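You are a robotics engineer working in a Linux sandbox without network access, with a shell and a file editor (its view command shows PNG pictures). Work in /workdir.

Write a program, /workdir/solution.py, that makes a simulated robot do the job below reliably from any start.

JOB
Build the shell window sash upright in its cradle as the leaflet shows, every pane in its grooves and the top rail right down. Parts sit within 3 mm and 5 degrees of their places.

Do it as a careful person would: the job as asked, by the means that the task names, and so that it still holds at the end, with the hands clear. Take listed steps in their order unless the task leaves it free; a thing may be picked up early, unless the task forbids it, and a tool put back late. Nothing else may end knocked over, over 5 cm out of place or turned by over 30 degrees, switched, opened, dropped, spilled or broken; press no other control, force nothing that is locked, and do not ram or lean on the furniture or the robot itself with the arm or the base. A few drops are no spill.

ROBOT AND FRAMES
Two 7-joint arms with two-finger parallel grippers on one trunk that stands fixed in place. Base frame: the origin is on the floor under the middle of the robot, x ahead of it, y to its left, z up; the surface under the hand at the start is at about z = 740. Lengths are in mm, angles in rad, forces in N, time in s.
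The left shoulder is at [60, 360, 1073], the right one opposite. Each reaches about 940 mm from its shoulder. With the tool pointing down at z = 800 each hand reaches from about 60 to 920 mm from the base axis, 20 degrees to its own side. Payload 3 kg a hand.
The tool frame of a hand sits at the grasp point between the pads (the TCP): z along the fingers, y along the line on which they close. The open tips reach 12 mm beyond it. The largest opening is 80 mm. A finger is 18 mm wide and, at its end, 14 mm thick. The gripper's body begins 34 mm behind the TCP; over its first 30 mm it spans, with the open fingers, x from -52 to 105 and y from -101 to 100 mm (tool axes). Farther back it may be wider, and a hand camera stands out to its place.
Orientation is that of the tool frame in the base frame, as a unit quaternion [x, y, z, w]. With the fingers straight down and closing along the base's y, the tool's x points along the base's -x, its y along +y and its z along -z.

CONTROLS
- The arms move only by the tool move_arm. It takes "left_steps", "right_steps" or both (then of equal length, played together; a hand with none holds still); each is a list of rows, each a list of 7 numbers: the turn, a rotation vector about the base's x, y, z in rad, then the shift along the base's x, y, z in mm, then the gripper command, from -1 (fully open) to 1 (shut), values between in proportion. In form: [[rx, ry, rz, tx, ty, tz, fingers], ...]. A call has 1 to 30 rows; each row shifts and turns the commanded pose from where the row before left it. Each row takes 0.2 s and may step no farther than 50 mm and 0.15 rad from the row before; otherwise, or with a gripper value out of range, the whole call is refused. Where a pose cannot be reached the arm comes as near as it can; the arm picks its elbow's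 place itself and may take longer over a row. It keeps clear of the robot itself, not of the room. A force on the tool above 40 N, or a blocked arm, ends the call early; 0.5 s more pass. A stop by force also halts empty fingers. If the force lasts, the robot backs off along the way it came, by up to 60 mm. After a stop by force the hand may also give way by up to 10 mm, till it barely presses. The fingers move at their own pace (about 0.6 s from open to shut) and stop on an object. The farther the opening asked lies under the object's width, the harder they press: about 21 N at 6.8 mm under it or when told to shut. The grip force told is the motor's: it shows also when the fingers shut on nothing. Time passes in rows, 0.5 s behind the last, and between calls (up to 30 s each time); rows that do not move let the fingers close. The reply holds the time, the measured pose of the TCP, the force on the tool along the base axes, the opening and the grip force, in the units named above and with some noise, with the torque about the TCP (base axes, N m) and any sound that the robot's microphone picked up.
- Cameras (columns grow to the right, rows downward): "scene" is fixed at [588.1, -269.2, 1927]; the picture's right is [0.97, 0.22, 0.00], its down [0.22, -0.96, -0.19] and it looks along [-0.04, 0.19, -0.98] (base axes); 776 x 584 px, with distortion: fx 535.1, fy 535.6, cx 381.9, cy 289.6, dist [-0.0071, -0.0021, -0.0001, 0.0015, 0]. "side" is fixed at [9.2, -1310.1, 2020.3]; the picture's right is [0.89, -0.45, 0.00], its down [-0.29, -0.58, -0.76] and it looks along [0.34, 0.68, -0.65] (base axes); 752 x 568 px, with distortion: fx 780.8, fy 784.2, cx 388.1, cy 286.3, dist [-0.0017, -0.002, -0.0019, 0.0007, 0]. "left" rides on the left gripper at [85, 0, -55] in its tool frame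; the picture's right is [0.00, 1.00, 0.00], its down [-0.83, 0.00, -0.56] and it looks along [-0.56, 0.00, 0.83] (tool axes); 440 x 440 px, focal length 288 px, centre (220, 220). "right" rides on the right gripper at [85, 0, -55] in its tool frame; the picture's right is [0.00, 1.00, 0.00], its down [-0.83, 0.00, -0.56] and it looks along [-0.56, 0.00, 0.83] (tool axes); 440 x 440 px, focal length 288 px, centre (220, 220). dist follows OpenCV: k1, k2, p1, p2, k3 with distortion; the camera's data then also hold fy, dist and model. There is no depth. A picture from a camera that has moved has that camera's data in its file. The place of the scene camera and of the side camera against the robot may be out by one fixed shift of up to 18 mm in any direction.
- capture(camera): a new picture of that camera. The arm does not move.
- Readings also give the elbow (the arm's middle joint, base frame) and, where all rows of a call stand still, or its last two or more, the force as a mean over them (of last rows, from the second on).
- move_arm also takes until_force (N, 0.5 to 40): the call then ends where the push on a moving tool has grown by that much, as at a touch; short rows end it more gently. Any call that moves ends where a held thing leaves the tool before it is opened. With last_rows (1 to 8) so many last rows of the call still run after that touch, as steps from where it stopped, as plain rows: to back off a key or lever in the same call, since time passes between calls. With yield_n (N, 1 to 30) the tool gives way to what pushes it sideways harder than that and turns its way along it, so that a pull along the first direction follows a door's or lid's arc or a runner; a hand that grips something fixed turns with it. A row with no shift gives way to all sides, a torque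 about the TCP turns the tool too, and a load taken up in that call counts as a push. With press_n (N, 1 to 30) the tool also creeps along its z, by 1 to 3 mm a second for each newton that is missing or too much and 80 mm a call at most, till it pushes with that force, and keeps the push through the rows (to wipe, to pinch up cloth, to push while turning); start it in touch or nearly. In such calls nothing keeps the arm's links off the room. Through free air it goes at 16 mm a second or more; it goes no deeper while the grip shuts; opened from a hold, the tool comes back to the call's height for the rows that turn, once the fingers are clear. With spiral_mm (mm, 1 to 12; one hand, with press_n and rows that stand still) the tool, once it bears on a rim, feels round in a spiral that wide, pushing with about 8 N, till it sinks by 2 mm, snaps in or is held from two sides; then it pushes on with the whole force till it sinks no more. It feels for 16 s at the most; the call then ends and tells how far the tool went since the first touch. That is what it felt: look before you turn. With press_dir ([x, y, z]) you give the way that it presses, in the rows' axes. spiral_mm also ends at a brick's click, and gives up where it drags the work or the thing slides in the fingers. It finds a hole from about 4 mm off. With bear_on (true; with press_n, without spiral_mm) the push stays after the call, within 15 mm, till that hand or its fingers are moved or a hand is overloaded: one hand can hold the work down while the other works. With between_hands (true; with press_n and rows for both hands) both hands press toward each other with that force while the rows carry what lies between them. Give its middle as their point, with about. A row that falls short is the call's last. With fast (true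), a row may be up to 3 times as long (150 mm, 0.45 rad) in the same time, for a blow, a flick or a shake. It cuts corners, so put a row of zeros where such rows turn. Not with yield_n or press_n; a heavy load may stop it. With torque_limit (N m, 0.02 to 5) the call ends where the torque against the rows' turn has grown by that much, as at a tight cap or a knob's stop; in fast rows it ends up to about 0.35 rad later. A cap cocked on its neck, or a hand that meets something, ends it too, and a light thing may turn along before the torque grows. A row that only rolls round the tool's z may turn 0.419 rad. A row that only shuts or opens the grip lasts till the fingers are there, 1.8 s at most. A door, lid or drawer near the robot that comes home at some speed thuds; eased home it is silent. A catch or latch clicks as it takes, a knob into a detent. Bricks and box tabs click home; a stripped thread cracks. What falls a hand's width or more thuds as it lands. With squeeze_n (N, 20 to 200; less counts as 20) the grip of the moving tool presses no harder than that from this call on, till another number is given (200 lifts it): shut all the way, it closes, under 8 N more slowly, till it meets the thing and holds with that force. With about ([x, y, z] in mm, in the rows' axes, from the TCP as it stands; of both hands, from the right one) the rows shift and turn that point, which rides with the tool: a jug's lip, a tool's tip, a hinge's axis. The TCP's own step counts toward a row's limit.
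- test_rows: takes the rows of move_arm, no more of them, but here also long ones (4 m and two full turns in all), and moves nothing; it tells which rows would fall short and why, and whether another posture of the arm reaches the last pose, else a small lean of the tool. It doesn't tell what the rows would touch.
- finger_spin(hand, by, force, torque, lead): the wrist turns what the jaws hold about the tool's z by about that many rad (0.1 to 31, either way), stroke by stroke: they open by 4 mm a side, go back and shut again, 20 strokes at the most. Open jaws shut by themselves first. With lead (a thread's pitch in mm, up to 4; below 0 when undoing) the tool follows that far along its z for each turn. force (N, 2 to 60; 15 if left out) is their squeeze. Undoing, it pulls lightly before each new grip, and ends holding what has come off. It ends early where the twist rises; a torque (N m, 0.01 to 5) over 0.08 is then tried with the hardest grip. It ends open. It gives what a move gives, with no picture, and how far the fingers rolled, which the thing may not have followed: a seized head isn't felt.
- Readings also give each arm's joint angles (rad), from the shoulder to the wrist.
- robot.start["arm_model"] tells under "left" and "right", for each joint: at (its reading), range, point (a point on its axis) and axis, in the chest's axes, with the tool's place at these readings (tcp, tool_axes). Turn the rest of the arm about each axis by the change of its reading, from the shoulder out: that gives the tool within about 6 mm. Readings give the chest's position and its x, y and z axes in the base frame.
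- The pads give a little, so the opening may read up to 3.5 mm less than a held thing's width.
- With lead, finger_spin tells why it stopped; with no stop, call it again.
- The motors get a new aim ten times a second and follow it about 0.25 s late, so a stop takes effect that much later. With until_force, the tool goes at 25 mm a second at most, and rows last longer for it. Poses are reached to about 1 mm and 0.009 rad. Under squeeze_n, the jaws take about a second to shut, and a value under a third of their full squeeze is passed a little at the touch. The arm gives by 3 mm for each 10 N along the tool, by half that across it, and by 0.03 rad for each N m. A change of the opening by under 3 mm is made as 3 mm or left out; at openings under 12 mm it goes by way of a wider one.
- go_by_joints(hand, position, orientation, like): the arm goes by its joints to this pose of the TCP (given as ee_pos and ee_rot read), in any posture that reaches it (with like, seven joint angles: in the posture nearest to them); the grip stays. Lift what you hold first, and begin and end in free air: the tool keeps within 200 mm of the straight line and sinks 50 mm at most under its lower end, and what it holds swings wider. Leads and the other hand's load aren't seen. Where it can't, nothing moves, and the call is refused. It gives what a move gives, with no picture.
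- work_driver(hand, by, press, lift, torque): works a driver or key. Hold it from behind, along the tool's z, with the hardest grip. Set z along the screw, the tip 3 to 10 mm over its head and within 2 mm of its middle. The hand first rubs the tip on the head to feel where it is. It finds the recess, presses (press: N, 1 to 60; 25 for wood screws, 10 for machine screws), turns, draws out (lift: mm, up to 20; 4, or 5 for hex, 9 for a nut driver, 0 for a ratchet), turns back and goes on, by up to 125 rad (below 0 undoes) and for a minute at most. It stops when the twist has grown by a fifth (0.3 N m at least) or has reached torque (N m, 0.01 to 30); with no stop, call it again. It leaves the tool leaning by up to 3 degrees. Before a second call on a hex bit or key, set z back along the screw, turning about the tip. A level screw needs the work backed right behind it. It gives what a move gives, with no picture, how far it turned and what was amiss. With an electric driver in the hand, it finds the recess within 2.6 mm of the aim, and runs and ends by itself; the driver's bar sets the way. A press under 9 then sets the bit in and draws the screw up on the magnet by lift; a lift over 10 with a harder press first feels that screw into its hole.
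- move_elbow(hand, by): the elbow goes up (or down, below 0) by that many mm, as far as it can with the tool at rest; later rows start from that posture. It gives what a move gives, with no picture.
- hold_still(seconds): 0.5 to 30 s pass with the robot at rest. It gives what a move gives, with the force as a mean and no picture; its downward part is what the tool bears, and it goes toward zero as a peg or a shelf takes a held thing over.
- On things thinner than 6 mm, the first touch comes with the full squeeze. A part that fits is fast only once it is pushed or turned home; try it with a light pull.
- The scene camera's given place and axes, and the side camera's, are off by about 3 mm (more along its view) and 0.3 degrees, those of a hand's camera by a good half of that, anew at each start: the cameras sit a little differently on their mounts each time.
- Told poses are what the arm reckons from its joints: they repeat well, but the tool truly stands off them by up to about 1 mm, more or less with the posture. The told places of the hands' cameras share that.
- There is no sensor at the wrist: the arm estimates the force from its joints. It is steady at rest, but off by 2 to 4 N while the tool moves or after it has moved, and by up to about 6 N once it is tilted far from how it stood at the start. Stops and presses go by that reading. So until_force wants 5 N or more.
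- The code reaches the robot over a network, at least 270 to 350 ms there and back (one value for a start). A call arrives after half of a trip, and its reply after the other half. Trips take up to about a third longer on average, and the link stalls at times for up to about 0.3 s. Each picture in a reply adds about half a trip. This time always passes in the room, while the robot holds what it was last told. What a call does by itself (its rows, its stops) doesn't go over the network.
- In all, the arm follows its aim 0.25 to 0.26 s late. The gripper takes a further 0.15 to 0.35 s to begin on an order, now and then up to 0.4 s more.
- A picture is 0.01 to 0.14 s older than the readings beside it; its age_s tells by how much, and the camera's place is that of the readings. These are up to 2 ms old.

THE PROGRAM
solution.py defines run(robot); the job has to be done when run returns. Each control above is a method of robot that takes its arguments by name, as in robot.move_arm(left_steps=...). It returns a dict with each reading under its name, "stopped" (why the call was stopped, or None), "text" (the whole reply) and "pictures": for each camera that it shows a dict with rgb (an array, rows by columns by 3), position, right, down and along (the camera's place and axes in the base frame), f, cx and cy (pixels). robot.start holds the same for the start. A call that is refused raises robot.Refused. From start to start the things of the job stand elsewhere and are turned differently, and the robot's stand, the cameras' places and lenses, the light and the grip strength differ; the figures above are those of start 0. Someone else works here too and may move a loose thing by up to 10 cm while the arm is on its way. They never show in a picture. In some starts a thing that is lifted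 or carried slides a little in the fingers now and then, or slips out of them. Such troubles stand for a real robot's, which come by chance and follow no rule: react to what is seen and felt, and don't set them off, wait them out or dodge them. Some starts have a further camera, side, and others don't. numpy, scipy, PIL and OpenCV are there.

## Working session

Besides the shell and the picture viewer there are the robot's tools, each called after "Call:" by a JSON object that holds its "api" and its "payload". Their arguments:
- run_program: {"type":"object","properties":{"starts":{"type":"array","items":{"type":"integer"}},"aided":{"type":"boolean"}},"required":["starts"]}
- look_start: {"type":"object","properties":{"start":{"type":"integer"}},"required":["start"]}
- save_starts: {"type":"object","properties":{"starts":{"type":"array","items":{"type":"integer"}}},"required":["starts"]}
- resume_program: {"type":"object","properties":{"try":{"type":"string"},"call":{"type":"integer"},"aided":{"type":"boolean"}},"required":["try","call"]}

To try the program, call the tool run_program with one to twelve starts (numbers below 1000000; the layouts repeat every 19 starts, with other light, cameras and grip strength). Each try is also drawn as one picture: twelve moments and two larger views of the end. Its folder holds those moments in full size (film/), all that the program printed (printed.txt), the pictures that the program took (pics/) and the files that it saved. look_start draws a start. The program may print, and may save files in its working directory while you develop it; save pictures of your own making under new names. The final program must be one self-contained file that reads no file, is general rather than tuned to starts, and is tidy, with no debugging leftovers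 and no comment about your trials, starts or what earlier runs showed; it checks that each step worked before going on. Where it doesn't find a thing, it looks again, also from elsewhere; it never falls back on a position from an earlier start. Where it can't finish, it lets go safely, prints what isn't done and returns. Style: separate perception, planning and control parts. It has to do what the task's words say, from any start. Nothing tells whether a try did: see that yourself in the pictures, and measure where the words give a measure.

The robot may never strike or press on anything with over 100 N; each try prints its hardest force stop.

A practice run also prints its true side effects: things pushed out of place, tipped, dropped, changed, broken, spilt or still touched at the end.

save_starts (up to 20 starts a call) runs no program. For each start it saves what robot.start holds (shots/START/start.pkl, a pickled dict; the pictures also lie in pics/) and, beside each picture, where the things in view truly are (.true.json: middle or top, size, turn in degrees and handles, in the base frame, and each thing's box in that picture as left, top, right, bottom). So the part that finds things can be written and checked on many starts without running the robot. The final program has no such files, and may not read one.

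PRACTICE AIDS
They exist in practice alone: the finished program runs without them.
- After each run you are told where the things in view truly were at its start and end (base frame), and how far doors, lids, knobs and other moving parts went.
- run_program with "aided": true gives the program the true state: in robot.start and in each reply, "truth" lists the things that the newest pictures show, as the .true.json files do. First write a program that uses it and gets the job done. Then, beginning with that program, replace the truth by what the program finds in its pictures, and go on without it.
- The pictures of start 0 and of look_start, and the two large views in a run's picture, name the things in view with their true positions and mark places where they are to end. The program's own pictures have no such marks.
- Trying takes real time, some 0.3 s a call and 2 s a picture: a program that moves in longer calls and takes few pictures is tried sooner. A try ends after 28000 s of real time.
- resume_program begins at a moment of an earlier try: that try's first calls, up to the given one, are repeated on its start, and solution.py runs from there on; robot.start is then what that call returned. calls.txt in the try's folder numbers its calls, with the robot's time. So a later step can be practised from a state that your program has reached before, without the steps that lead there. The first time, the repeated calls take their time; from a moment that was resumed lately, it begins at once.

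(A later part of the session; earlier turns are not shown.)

```bash
cd /workdir; cat src/31_plan.py
```

```text
# =============================================================================
# Planning: the job, and ways to take a part and to put it somewhere
# =============================================================================

LOOK_RISE = 75.0
OVERHANG = 25.0
ROLL_STROKE = 44.0
LEVEL_REACH = 400.0  # the x at which the left hand best lies level at the table's end
FLIPS = [np.diag([x, y, x * y, 1.0]) for x in SIGNS for y in SIGNS]


class Place:
    """A part's place in the cradle's frame, the level at which it enters, and how far it may slide down unheld."""

    def __init__(self, name, kind, pose, mouth, slide):
        self.name, self.kind, self.pose, self.slide = name, kind, pose, slide
        outline = apply(pose, SHAPES[kind].corners)
        self.entry = mouth - outline[:, 2].min()
        self.rise = self.entry + 14.0 + 0.05 * np.ptp(outline[:, 0])
        self.play = {"pane": 5.0, "bar": 2.5}.get(kind, 1.8)
        self.flips = [flip for flip in FLIPS if kind != "stile" or flip[2, 2] > 0]

    def path(self, lift, attempt):
        """The part's poses on its way in, in the cradle's frame; each attempt aims a little differently."""
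        along, across = ((0, 0), (0, 0), (1.2, 0), (-1.2, 0), (0, 1.5), (0, -1.5), (2.4, 0), (-2.4, 0))[attempt % 8]
        stations = [(0, self.rise - 4, 0), (0, lift or -1.5, 0)]
        if self.kind == "bar":
            # A bar has no lead-in: one end dips past its shoulder and nudges that upright, then the other follows.
            side, level = SIGNS[(attempt + 1) % 2], SHOULDER + SHAPES["bar"].high[2]
            dipped, nudged = (-0.7 * side, level - 1.5, 8 * side), (1.7 * side, level - 1.5, 8 * side)
            stations = [(dipped[0], self.rise - 4, 8 * side), dipped, dipped, nudged, nudged,
                        (nudged[0], level - 8, 3 * side), (0, max(level - 12, lift), 0), (0, lift, 0)]
        centre = self.pose[:3, 3] + (along, across, 0)
        return [moved_to(turn(y=deg(dip)) @ self.pose, *(centre + (x, 0, z))) for x, z, dip in stations]


def leaflet_steps():
    cheeks, rail_top = 35.0, 43.0
    middle = rail_top + SHOULDER
    tips = middle + UPRIGHT_HALF
    openings = list(enumerate((114.0, 38.0, -38.0, -114.0), 1))

    def standing(x):
        """An upright's pose, with a groove toward the middle."""
        return shift(x, 0, middle) @ turn(y=-np.pi / 2 if x > 0 else np.pi / 2)

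    return [
        [Place("bottom rail", "rail", shift(z=rail_top - RAIL_HALF[2]), cheeks, 4.0)],
        [Place(f"stile {k}", "stile", standing(x), rail_top, 12.0) for k, x in ((1, 157.0), (2, -157.0))],
        [Place(f"mullion {k}", "mullion", standing(x), rail_top, 14.0) for k, x in ((1, 76.0), (2, 0.0), (3, -76.0))],
        [Place(f"lower pane {k}", "pane", shift(x, 0, middle - 36.7), tips, 80.0) for k, x in openings],
        [Place(f"short bar {k}", "bar", shift(x, 0, middle), tips, 61.0) for k, x in openings],
        [Place(f"upper pane {k}", "pane", shift(x, 0, middle + 36.7), tips, 24.0) for k, x in openings],
        [Place("top rail", "rail", shift(z=middle + SHOULDER + RAIL_HALF[2]), tips, 12.0)],
    ]


class World:
    """The fixtures, the loose parts, the parts built in by their places, and the table's left end once it is known."""

    def __init__(self, fixtures, loose=(), built=(), end=np.inf):
        self.fixtures, self.loose, self.built, self.end = fixtures, list(loose), dict(built), end
        self.cradle, self.rack = fixtures["cradle"], fixtures["rack"]
        self.wall = fixtures["leaflet"].centre[0] + 205
        self.lane = self.cradle.centre[0] - 150

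    def things(self, but=()):
        return [thing for thing in [*self.fixtures.values(), *self.loose, *self.built.values()] if thing not in but]

    def goal(self, place):
        return self.cradle.pose @ place.pose

    def on_bench(self, part):
        """Whether a part lies well within the part of the table that is this job's."""
        low = apply(part.pose, part.shape.corners).min(0) - self.cradle.centre
        return low[0] > -280 and low[1] > -560

    @property
    def panes(self):
        """The panes in the rack."""
        return [part for part in self.loose if part.racked]

    @property
    def slots(self):
        """The places in the rack that hold a pane."""
        return [inverse(self.rack.pose) @ pane.pose for pane in self.panes]

    def move_rack(self, pose):
        step = spot_of(pose) @ inverse(self.rack.pose)
        for thing in [self.rack] + self.panes:
            thing.pose = step @ thing.pose

    def settle(self):
        """Evens out the poses of the parts as they were seen: fallen panes face out, flat wood rests on the table."""
        for part in self.loose:
            if part.fallen:
                part.pose = facing_out(part.pose)
            elif part.kind != "pane" and part.lies_flat:
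                part.pose = part.flat

    def later(self, places, loose):
        """The world once these places are filled as well, with these parts still loose."""
        more = {place: Thing(place.kind, self.goal(place)) for place in places}
        return World(self.fixtures, loose, {**self.built, **more}, self.end)

    def changed(self, part, *others):
        """The world without this loose part, and with the others."""
        rest = [thing for thing in self.loose if thing is not part]
        return World(self.fixtures, rest + list(others), self.built, self.end)

    def room(self, but=()):
        return Room(self.things(but), self.wall, self.end)


def cheapest_first(options):
    return sorted(options, key=lambda option: option[0])


def grips(part, aside):
    """(cost, tool pose) of the grips on a part: those for building it in, or any for setting it aside."""
    tilts = [(abs(tilt) / 5, tilt) for tilt in (0, 10, -10, 20, -20, 30, -30, 40, -40)]
    if part.kind == "pane":
        # Where it lies flat, the lower finger is to lift it a little as it closes.
        edge = raised(part.pose, 1.5 * abs(part.pose[2, 1])) @ shift(z=PANE_HALF - 6)
        return [(cost, edge @ tool_pose((0, 0, 0), end, deg(tilt))) for cost, tilt in tilts[:7] for end in (0, np.pi)]
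    floor, found = part.floor, []
    top = apply(inverse(floor) @ part.pose, part.shape.corners)[:, 2].max()
    if part.kind == "rail":
        options = [(cost + abs(x) / 8 + extra, x, top - depth, tilt, 0) for cost, tilt in tilts[:7]
                   for x in (0, 20, -20, 38, -38) for extra, depth in ((0, 11), (4, -3))]
    elif part.kind == "bar" and aside:
        options = [(cost + 4 * across, 0, 0, tilt, across) for cost, tilt in tilts for across in (0, 1)]
    elif part.kind == "bar":
        options = [(0, 0, 0, 0, 0)]
    elif aside:
        options = [(cost + abs(x) / 20, x, top - 10, tilt, 0) for cost, tilt in tilts for x in (0, 30, -30, 55, -55)]
    else:
        options = [(abs(tilt - 45) / 3 + abs(x - 59) / 4, x, 0, tilt, 0)
                   for tilt in (33, 39, 45, 48) for x in (55, 59, 63)]
    for (cost, x, height, tilt, across), end in itertools.product(options, (0, np.pi)):
        tool = turn(z=end + across * np.pi / 2) @ tool_pose((x, 0, 0), 0, deg(tilt))
        tool = raised(tool, max(height, 2.2 - apply(tool, hand_shape(40).corners)[:, 2].min()))
        if apply(tool, fingers_shape(40).corners)[:, 2].min() < top - 8:
            found.append((cost, floor @ tool))
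    return found


def touches(points, ahead=np.zeros(3)):
    """The tool poses, cheapest first, that set the shut fingertips down on one of the (cost, point): with their
    middle or, if a direction is given, with their hind end."""
    tilts, options = [0] + [sign * tilt for tilt in (15, 25, 35, 45, 62) for sign in SIGNS], []
    for tilt, roll, yaw in itertools.product(tilts, (0, 12, -12, 22, -22), range(0, 360, 15)):
        tool = tool_pose((0, 0, 0), deg(yaw), deg(tilt)) @ turn(x=deg(roll))
        tips = apply(tool, fingers_shape(0).corners)
        sole = tips[tips[:, 2] < tips[:, 2].min() + 0.5]
        contact = sole.mean(0) + ahead * ((sole - sole.mean(0)) @ ahead).min()
        cost = (abs(tilt) + 1.5 * abs(roll)) / 10
        options += [(cost + extra, shift(*(point - contact)) @ tool) for extra, point in points]
    return [tool for _, tool in cheapest_first(options)]


class Course:
    """The effort of dragging a pane from any spot to the table's end, round the things in the way."""

    CELL = 10.0

    def __init__(self, world, pane):
        self.start, self.goal = pane.centre[:2], np.array([LEVEL_REACH, world.end + OVERHANG - PANE_HALF])
        self.low = world.cradle.centre[:2] - (350, 540)
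        xs, ys = np.arange(self.low[0], world.wall - 60, self.CELL), np.arange(self.low[1], world.end - 60, self.CELL)
        self.spots = np.stack(np.meshgrid(xs, ys, indexing="ij"), -1)
        points = np.vstack([apply(thing.pose, thing.shape.skin) for thing in world.things([pane])])
        low, tall = (cKDTree(points[points[:, 2] > level, :2]).query(self.spots)[0]
                     for level in (pane.floor[2, 3] + 6, TABLE + 60))
        behind, beside = np.moveaxis(self.spots - world.cradle.centre[:2], 2, 0)
        out_of_reach = (behind > 0) & (np.abs(beside) < 15)
        self.effort = 1.0 + 2 * (tall < 110) + 5 * (low < 56) + 20 * (low < 38) + 100 * ((low < 20) | out_of_reach)
        self.rest = np.full(self.effort.shape, 1e6)
        self.rest[self.cells(self.goal)] = 0.0
        for kernel in [cv2.getStructuringElement(form, (3, 3)) for form in (cv2.MORPH_CROSS, cv2.MORPH_RECT)] * 200:
            self.rest = np.minimum(self.rest, cv2.erode(self.rest, kernel) + self.effort)
        self.total = self.rest[self.cells(self.start)]

    def cells(self, spots):
        cells = np.rint((spots - self.low) / self.CELL).astype(int)
        return tuple(np.clip(cells, 0, np.subtract(self.effort.shape, 1)).T)

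    def stages(self):
        """Spots to which a straight drag leads on: first where that is about the easiest way, the goal foremost."""
        start, goal, here, spots = self.start, self.goal, self.total, self.spots[::3, ::3].reshape(-1, 2)
        spots = spots[(norm(spots - start, axis=1) < 400) & (self.rest[self.cells(spots)] < here - 3)]
        stages = []
        for spot in [goal] * int(norm(goal - start) < 220) + list(spots):
            path = np.linspace(start, spot, int(np.abs(spot - start).max() / self.CELL) + 1)[1:]
            efforts, rest = self.effort[self.cells(path)], self.rest[self.cells(spot)]
            detour = (efforts.sum() - 6) / (here - rest + 1e-6)
            if detour < 1.2 or detour < 3 and efforts.max() <= max(self.effort[self.cells(start)], 15):
                stages.append((detour >= 1.2, rest, len(stages), spot))
        return [stage[-1] for stage in sorted(stages)]


def slid(part, move, share=1.0):
    """The step that makes a share of a move over the table: x, y, and a spin about the part's middle."""
    x, y, spin = share * np.array(move)
    return shift(x, y) @ shift(*part.centre) @ turn(z=spin) @ shift(*-part.centre)


class Way:
    """How a hand takes a part, and where it lets go of it."""

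    def __init__(self, part, side, take, drags=False):
        self.part, self.side, self.take, self.drags = part, side, take, drags
        self.sidelong = part.fallen and not drags
        self.in_hand = inverse(take) @ part.pose
        self.width = np.ptp(apply(self.in_hand, part.shape.corners)[:, 1])
        self.opening = self.place = self.goal = self.hover = self.put = None
        self.cost = self.lift = 0.0

    def before(self, by):
        """The tool's pose as it comes to the part: from above, or along the face of a fallen pane."""
        return self.take @ shift(z=-by) if self.sidelong else raised(self.take, by)


class Planner:
    """Chooses hands, grips and free spots."""

    def __init__(self, arms):
        self.arms = arms
        self.past_other = {other_side(side): Room([], np.inf, -np.inf, (arm, arm.posture(arm.rest)))
                           for side, arm in arms.items()}
        self.failed = []

    def doubt(self, way):
        """The cost of a way for being like those that went wrong; it is not tried a third time."""
        misses = [difference(way.take, other.take) for other in self.failed if other.side == way.side]
        count = sum(norm(miss[:3]) < 15 and norm(miss[3:]) < 0.15 for miss in misses)
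        return 5.0 * count if count < 2 else np.inf

    def strain(self, side, poses, room):
        """The cost of bringing an arm to these poses: infinite where it can't get there with the other at rest."""
        arm, past_other, cost = self.arms[side], self.past_other[side], 0.0
        for pose in poses:
            joints = arm.posture(pose)
            if (joints is None or any(one.arm_gap(arm.balls(joints)) < 12 for one in (room, past_other))
                    or past_other.gap(hand_shape(80), pose) < 22):
                return np.inf
            cost = max(cost, 12 * (0.3 - arm.slack(joints)) + max(0.0, 1.2 - joints[3]))
        return cost

    @staticmethod
    def crowding(gap):
        return np.inf if gap < 3 else 1.5 * max(0.0, 7 - gap)

    def taking(self, way, room):
        """The cost of taking the part this way; sets the opening."""
        cost = self.strain(way.side, [way.take, way.before(LOOK_RISE)], room)
        if cost == np.inf:
            return cost
        options = []
        for extra, spare in ((0, 26), (2, 14)):
            opening = round(min(way.width + spare, 80))
            gap = min(room.gap(hand_shape(opening), way.before(by)) for by in (0, 15, 35, 55, LOOK_RISE))
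            options.append((extra + self.crowding(gap), opening))
        extra, way.opening = min(options)
        return cost + extra

    @staticmethod
    def least_lift(way, tool, slide, room):
        """How far above this tool pose the hand has to let go, to stay clear; None if that is more than the slide."""
        hand = hand_shape(round(min(way.width + 12, 80)))
        lifts = np.arange(max(0.0, slide - 34), slide + 1, 2)
        return next((by for by in lifts if room.gap(hand, raised(tool, by)) >= 3), None)

    def putting(self, way, goals, rise, slide, room):
        """The cost of bringing the part to the best of the goals; sets where the hand lets go."""
        best, hand = np.inf, hand_shape(round(min(way.width + 12, 80)))
        for goal in goals:
            tool = goal @ inverse(way.in_hand)
            if tool[2, 2] > -0.5 or self.arms[way.side].posture(raised(tool, rise)) is None:
                continue
            lift = self.least_lift(way, tool, slide, room)
            if lift is None:
                continue
            put = raised(tool, lift)
            cost = self.strain(way.side, [put, raised(tool, rise), raised(put, 70)], room) + lift / 4
            cost += self.crowding(min(room.gap(hand, raised(put, by)) for by in (8 if lift else 0, 15, 30, 50)))
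            cost += 0.5 * abs(wrap(yaw_of(put) - yaw_of(way.take)))
            if cost < best:
                best, way.goal, way.hover, way.put, way.lift = cost, goal, raised(tool, rise), put, lift
        return best

    def laying(self, way, pose, room):
        """The cost of laying the part down at the pose, either way round.  A bar that was on its side can't be
        turned all the way; it is set on its edge, and sinks flat."""
        if way.part.kind == "bar" and way.part.on_its_side:
            goals = [way.part.shape.laid(spot_of(pose), sign * deg(28)) @ flip for sign in SIGNS for flip in FLIPS]
            return self.putting(way, goals, 45.0, 8.0, room)
        return self.putting(way, [pose, spot_of(pose) @ HALF_TURN @ inverse(spot_of(pose)) @ pose], 45.0, 0.0, room)

    def passable(self, way):
        """Whether the joints let the arm go from its rest to the part, and on with it."""
        arm = self.arms[way.side]
        joints = arm.passage(arm.posture(arm.rest), arm.rest, way.before(LOOK_RISE), way.take)
        return joints is not None and (way.put is None or arm.passage(joints, way.take, way.hover, way.put) is not None)

    def best_way(self, world, parts, aside, putting):
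        """The cheapest way to take one of the parts and put it as putting(way, room) says; None if there is none."""
        room, best = world.room(), None
        rooms = {part: world.room([part]) for part in parts}
        options = [(cost, part, take) for part in parts for cost, take in grips(part, aside)]
        for (cost, part, take), side in itertools.product(cheapest_first(options), SIDES):
            if best and cost >= best.cost - best.lift / 4 - 1.5:
                break
            way = Way(part, side, take)
            way.cost = cost + self.doubt(way) + self.taking(way, room)
            if way.cost < (best.cost if best else np.inf):
                way.cost += putting(way, rooms[part])
                best = way if way.cost < (best.cost if best else np.inf) and self.passable(way) else best
        return best

    def into(self, world, parts, place):
        """A way to build one of the parts in at the place."""
        goals = [world.goal(place) @ flip for flip in place.flips]
        way = self.best_way(world, parts, False,
                            lambda one, room: self.putting(one, goals, place.rise, place.slide - 2, room))
        if way:
            way.place = place
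        return way

    def off_table(self, world, part):
        """A way to take the part at all."""
        return self.best_way(world, [part], True, lambda way, room: 0.0)

    @staticmethod
    def free_spots(world, part):
        """Poses on the bare table, in front of the sash and to its right, at which the part could lie."""
        x, y = world.cradle.centre[:2]
        wishes = {"rail": (x - 175, y), "bar": (x - 140, y), "pane": (x - 175, y + 200)}
        wish = wishes.get(part.kind, (min(x - 70, 530), y - 350))
        to_be_turned = part.kind == "pane" or part.kind == "bar" and part.on_its_side
        resting = part.shape.laid(np.eye(4), 0 if to_be_turned else roll_of(part.flat))
        room, spots = world.room([part]), []
        for dx, dy, angle in itertools.product(range(-245, 150, 35), range(-490, 300, 35), (90, 0, 45, 135)):
            pose = shift(x + dx, y + dy, TABLE) @ turn(z=deg(angle)) @ resting
            if world.on_bench(Thing(part.kind, pose)):
                spots.append((norm(pose[:2, 3] - wish) + 25 * (angle != 90) + 60 * ((dx + dy) % 2), len(spots), pose))
        return (pose for _, _, pose in sorted(spots) if room.gap(part.shape, pose, table=False) > 32)

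    def aside(self, world, part, suits):
        """A way to lay the part on a free spot that suits(part as it would lie there)."""
        if self.off_table(world, part) is None:
            return None
        for pose in itertools.islice(self.free_spots(world, part), 240):
            if suits(Thing(part.kind, pose)):
                way = self.best_way(world, [part], True, lambda one, room: self.laying(one, pose, room))
                if way:
                    return way
        return None

    def footholds(self, tools, room):
        """(side, tool pose) for those of the poses, each unlike the others, that the shut fingertips can get to."""
        found = []
        for tool, side in itertools.product(tools, SIDES):
            if (all(one != side or norm(other[:3, :3] - tool[:3, :3]) > 0.55 for one, other in found)
                    and all(room.gap(hand_shape(0), raised(tool, by)) >= 5 for by in (0, 30, LOOK_RISE))
                    and self.strain(side, [raised(tool, -4), raised(tool, LOOK_RISE)], room) < 3.5):
                found.append((side, tool))
        return found

    def dragging(self, world, part, tools, moves):
        """A way to draw the part along by the first of the moves that can be made from one of the tool poses."""
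        room = world.room([part])
        footholds = self.footholds(tools, room)
        for move in moves if footholds else ():
            steps = [slid(part, move, share) for share in np.linspace(1, 0, int(norm(move) / 12) + 4)[:-1]]
            for side, tool in footholds:
                poses = [raised(steps[0] @ tool, LOOK_RISE)] + [step @ tool for step in steps]
                clear = all(room.gap(hand_shape(0), pose) >= 4.5 for pose in poses)
                if clear and self.strain(side, poses[:1] + poses[1::3], room) < 4:
                    way = Way(part, side, tool, drags=True)
                    way.opening, way.goal, way.hover, way.put = 30, steps[0] @ part.flat, *poses[:2]
                    if self.passable(way) and not self.doubt(way):
                        return way
        return None

    def into_reach(self, world, part):
        """A way to drag a wooden part to where it can be taken."""
        room, half = world.room([part]), part.shape.high[0]
        least = min(room.gap(part.shape, part.pose, table=False) - 1, 6.0)

        def suits(move):
            poses = [slid(part, move, share) @ part.pose for share in np.linspace(0, 1, 12)[1:]]
            moved = Thing(part.kind, poses[-1])
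            clear = world.on_bench(moved) and all(room.gap(part.shape, pose, table=False) > least for pose in poses)
            after = clear and self.off_table(world.changed(part, moved), moved)
            return after and after.cost < 9

        offsets = (0, -0.3 * half, 0.3 * half, -0.6 * half, 0.6 * half) if half > 50 else (0, -14, 14)
        points = [(3 * abs(x) / half, 2 * part.centre - apply(part.floor, (-x, 0, 0))) for x in offsets]
        angles = deg([180, 200, 160, 225, 135, 250, 110, 270, 90, 315, 45, 0])
        moves = [(by * np.cos(angle), by * np.sin(angle), 0) for by in (52, 75, 100, 135) for angle in angles]
        return self.dragging(world, part, touches(points), filter(suits, moves))

    def rolling(self, world, rail):
        """A way to roll a rail over by a quarter turn, by drawing the middle of its top across."""
        floor, room, (_, y, z) = rail.floor, world.room([rail]), RAIL_HALF
        for sign in sorted(SIGNS, key=lambda one: abs(apply(floor, (0, one * z, 0))[0] - world.lane + 40)):
            rolled, ahead = Thing("rail", rail.shape.laid(floor @ shift(y=sign * (y + z)), 0)), sign * floor[:3, 1]
            if world.on_bench(rolled) and room.gap(rolled.shape, rolled.pose, table=False) > 8:
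                points = [(abs(x) / 40, apply(floor, (x, 0, 2 * y))) for x in (0, 50, -50, 110, -110)]
                way = self.dragging(world, rail, touches(points, ahead), [(*(ROLL_STROKE * ahead[:2]), 0)])
                if way:
                    return way
        return None

    def righting(self, world, rail):
        """A move toward getting a rail off its side: it is rolled, or else brought to where it can be."""
        return (self.rolling(world, rail)
                or self.aside(world, rail, lambda moved: self.rolling(world.changed(rail, moved), moved))
                or self.freeing(world, rail))

    def making_way(self, world, pane):
        """A way to lay aside a wooden part that a fallen pane would have to be dragged far round."""
        total = Course(world, pane).total
        for part in world.loose:
            least = total if part.kind == "pane" else Course(world.changed(part), pane).total
            way = total > least + 30 and self.aside(
                world, part, lambda moved: Course(world.changed(part, moved), pane).total < least + 10)
            if way:
                return way
        return None

    def to_the_end(self, world, pane):
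        """A way to drag a fallen pane toward the table's end, and at last square and part way over it.
        On the rack it goes along the slots if it can, so as not to catch in them."""
        course, spin = Course(world, pane), -wrap(4 * heading(pane.pose)) / 4
        moves = [(*(spot - course.start), spin * (spot is course.goal)) for spot in course.stages()
                 if pane.lies_flat or norm(spot - course.start) < 130]
        moves.sort(key=lambda move: pane.perched and abs(move[:2] @ world.rack.pose[:2, 1]) > 15)
        above = 8 if pane.perched else 1
        points = [(abs(x) / 6, apply(pane.pose, (x, 0, -10)) + (0, 0, above)) for x in (0, -21, 21)]
        return self.dragging(world, pane, touches(points), moves)

    def handy(self, world, part, place):
        """A way to lay the part where it can be taken easily for the place."""
        def suits(moved):
            way = self.into(world.changed(part, moved), [moved], place)
            return way is not None and self.taking(way, world.changed(part, moved).room()) < 2.5
        return self.aside(world, part, suits)

    def freeing(self, world, part):
        """A move toward getting at a part: it is dragged out, or a neighbour makes way."""
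        way = self.into_reach(world, part)
        others = [other for other in world.loose if other is not part and other.kind != "pane"]
        for other in sorted(others, key=lambda one: norm(one.centre - part.centre))[:4]:
            without = world.changed(other)
            if way is None and (self.off_table(without, part) or self.into_reach(without, part)):
                way = self.aside(world, other, lambda moved: norm(moved.centre - part.centre) > 220)
        return way

    def next_way(self, world, places):
        """The next move of a step: a part into a place, else to where it is handy, else one that frees a part."""
        parts = sorted((part for part in world.loose if part.kind == places[0].kind), key=lambda part: part.centre[0])
        fallen = [part for part in parts if part.fallen and world.end < np.inf]
        toppled = [part for part in parts if part.kind == "rail" and part.on_its_side]
        wood = [part for part in parts if part.kind != "pane" and part not in toppled]
        ways = itertools.chain(
            (self.into(world, parts, place) for place in places),
            (self.making_way(world, part) or self.to_the_end(world, part) for part in fallen),
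            (self.handy(world, part, places[0]) for part in wood),
            (self.freeing(world, part) for part in wood),
            (self.righting(world, part) for part in toppled))
        return next(filter(None, ways), None)

    def clearing(self, world, steps):
        """A move, if one is needed, that gets a part away from where the sash would shut it in."""
        for index, places in reversed(list(enumerate(steps))):
            kinds = {step[0].kind for step in steps[index:]}
            standing = [place for step in steps[:index] for place in step] + places[:-1]
            for part in world.loose:
                if part.kind == places[0].kind != "pane":
                    others = [thing for thing in world.loose if thing.kind in kinds - {part.kind}]
                    later = self.off_table(world.later(standing, others + [part]), part)
                    if later is None or later.cost > 9:
                        def suits(moved):
                            way = self.off_table(world.later(standing, others + [moved]), moved)
                            return way is not None and way.cost < 1.5
                        way = self.aside(world, part, suits)
                        if way is None and later is None and not self.off_table(world, part):
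                            way = self.freeing(world, part)
                        if way:
                            return way
        return None

    def pressing(self, world, part, point, depth):
        """A side and a tool pose with which the shut fingertips can push a point of a built part down, or None."""
        room = world.room([part])
        for tool, side in itertools.product(touches([(0, point)]), SIDES[::1 if point[1] > 0 else -1]):
            poses = [raised(tool, by) for by in np.arange(-depth, 90, 10)]
            if all(room.gap(hand_shape(0), pose) >= 4 for pose in poses) and self.strain(side, poses[::3], room) < 2:
                return side, tool
        return None


def viewpoint(target, distance, yaw, slope):
    """The tool pose whose camera looks at the target, along the yaw and by the slope off the vertical."""
    camera = tool_pose((0, 0, 0), yaw, np.arctan2(0.5607, 0.828) - slope) @ CAMERA_IN_TOOL
    camera[:3, 3] = target - distance * camera[:3, 2]
    return camera @ inverse(CAMERA_IN_TOOL)
```

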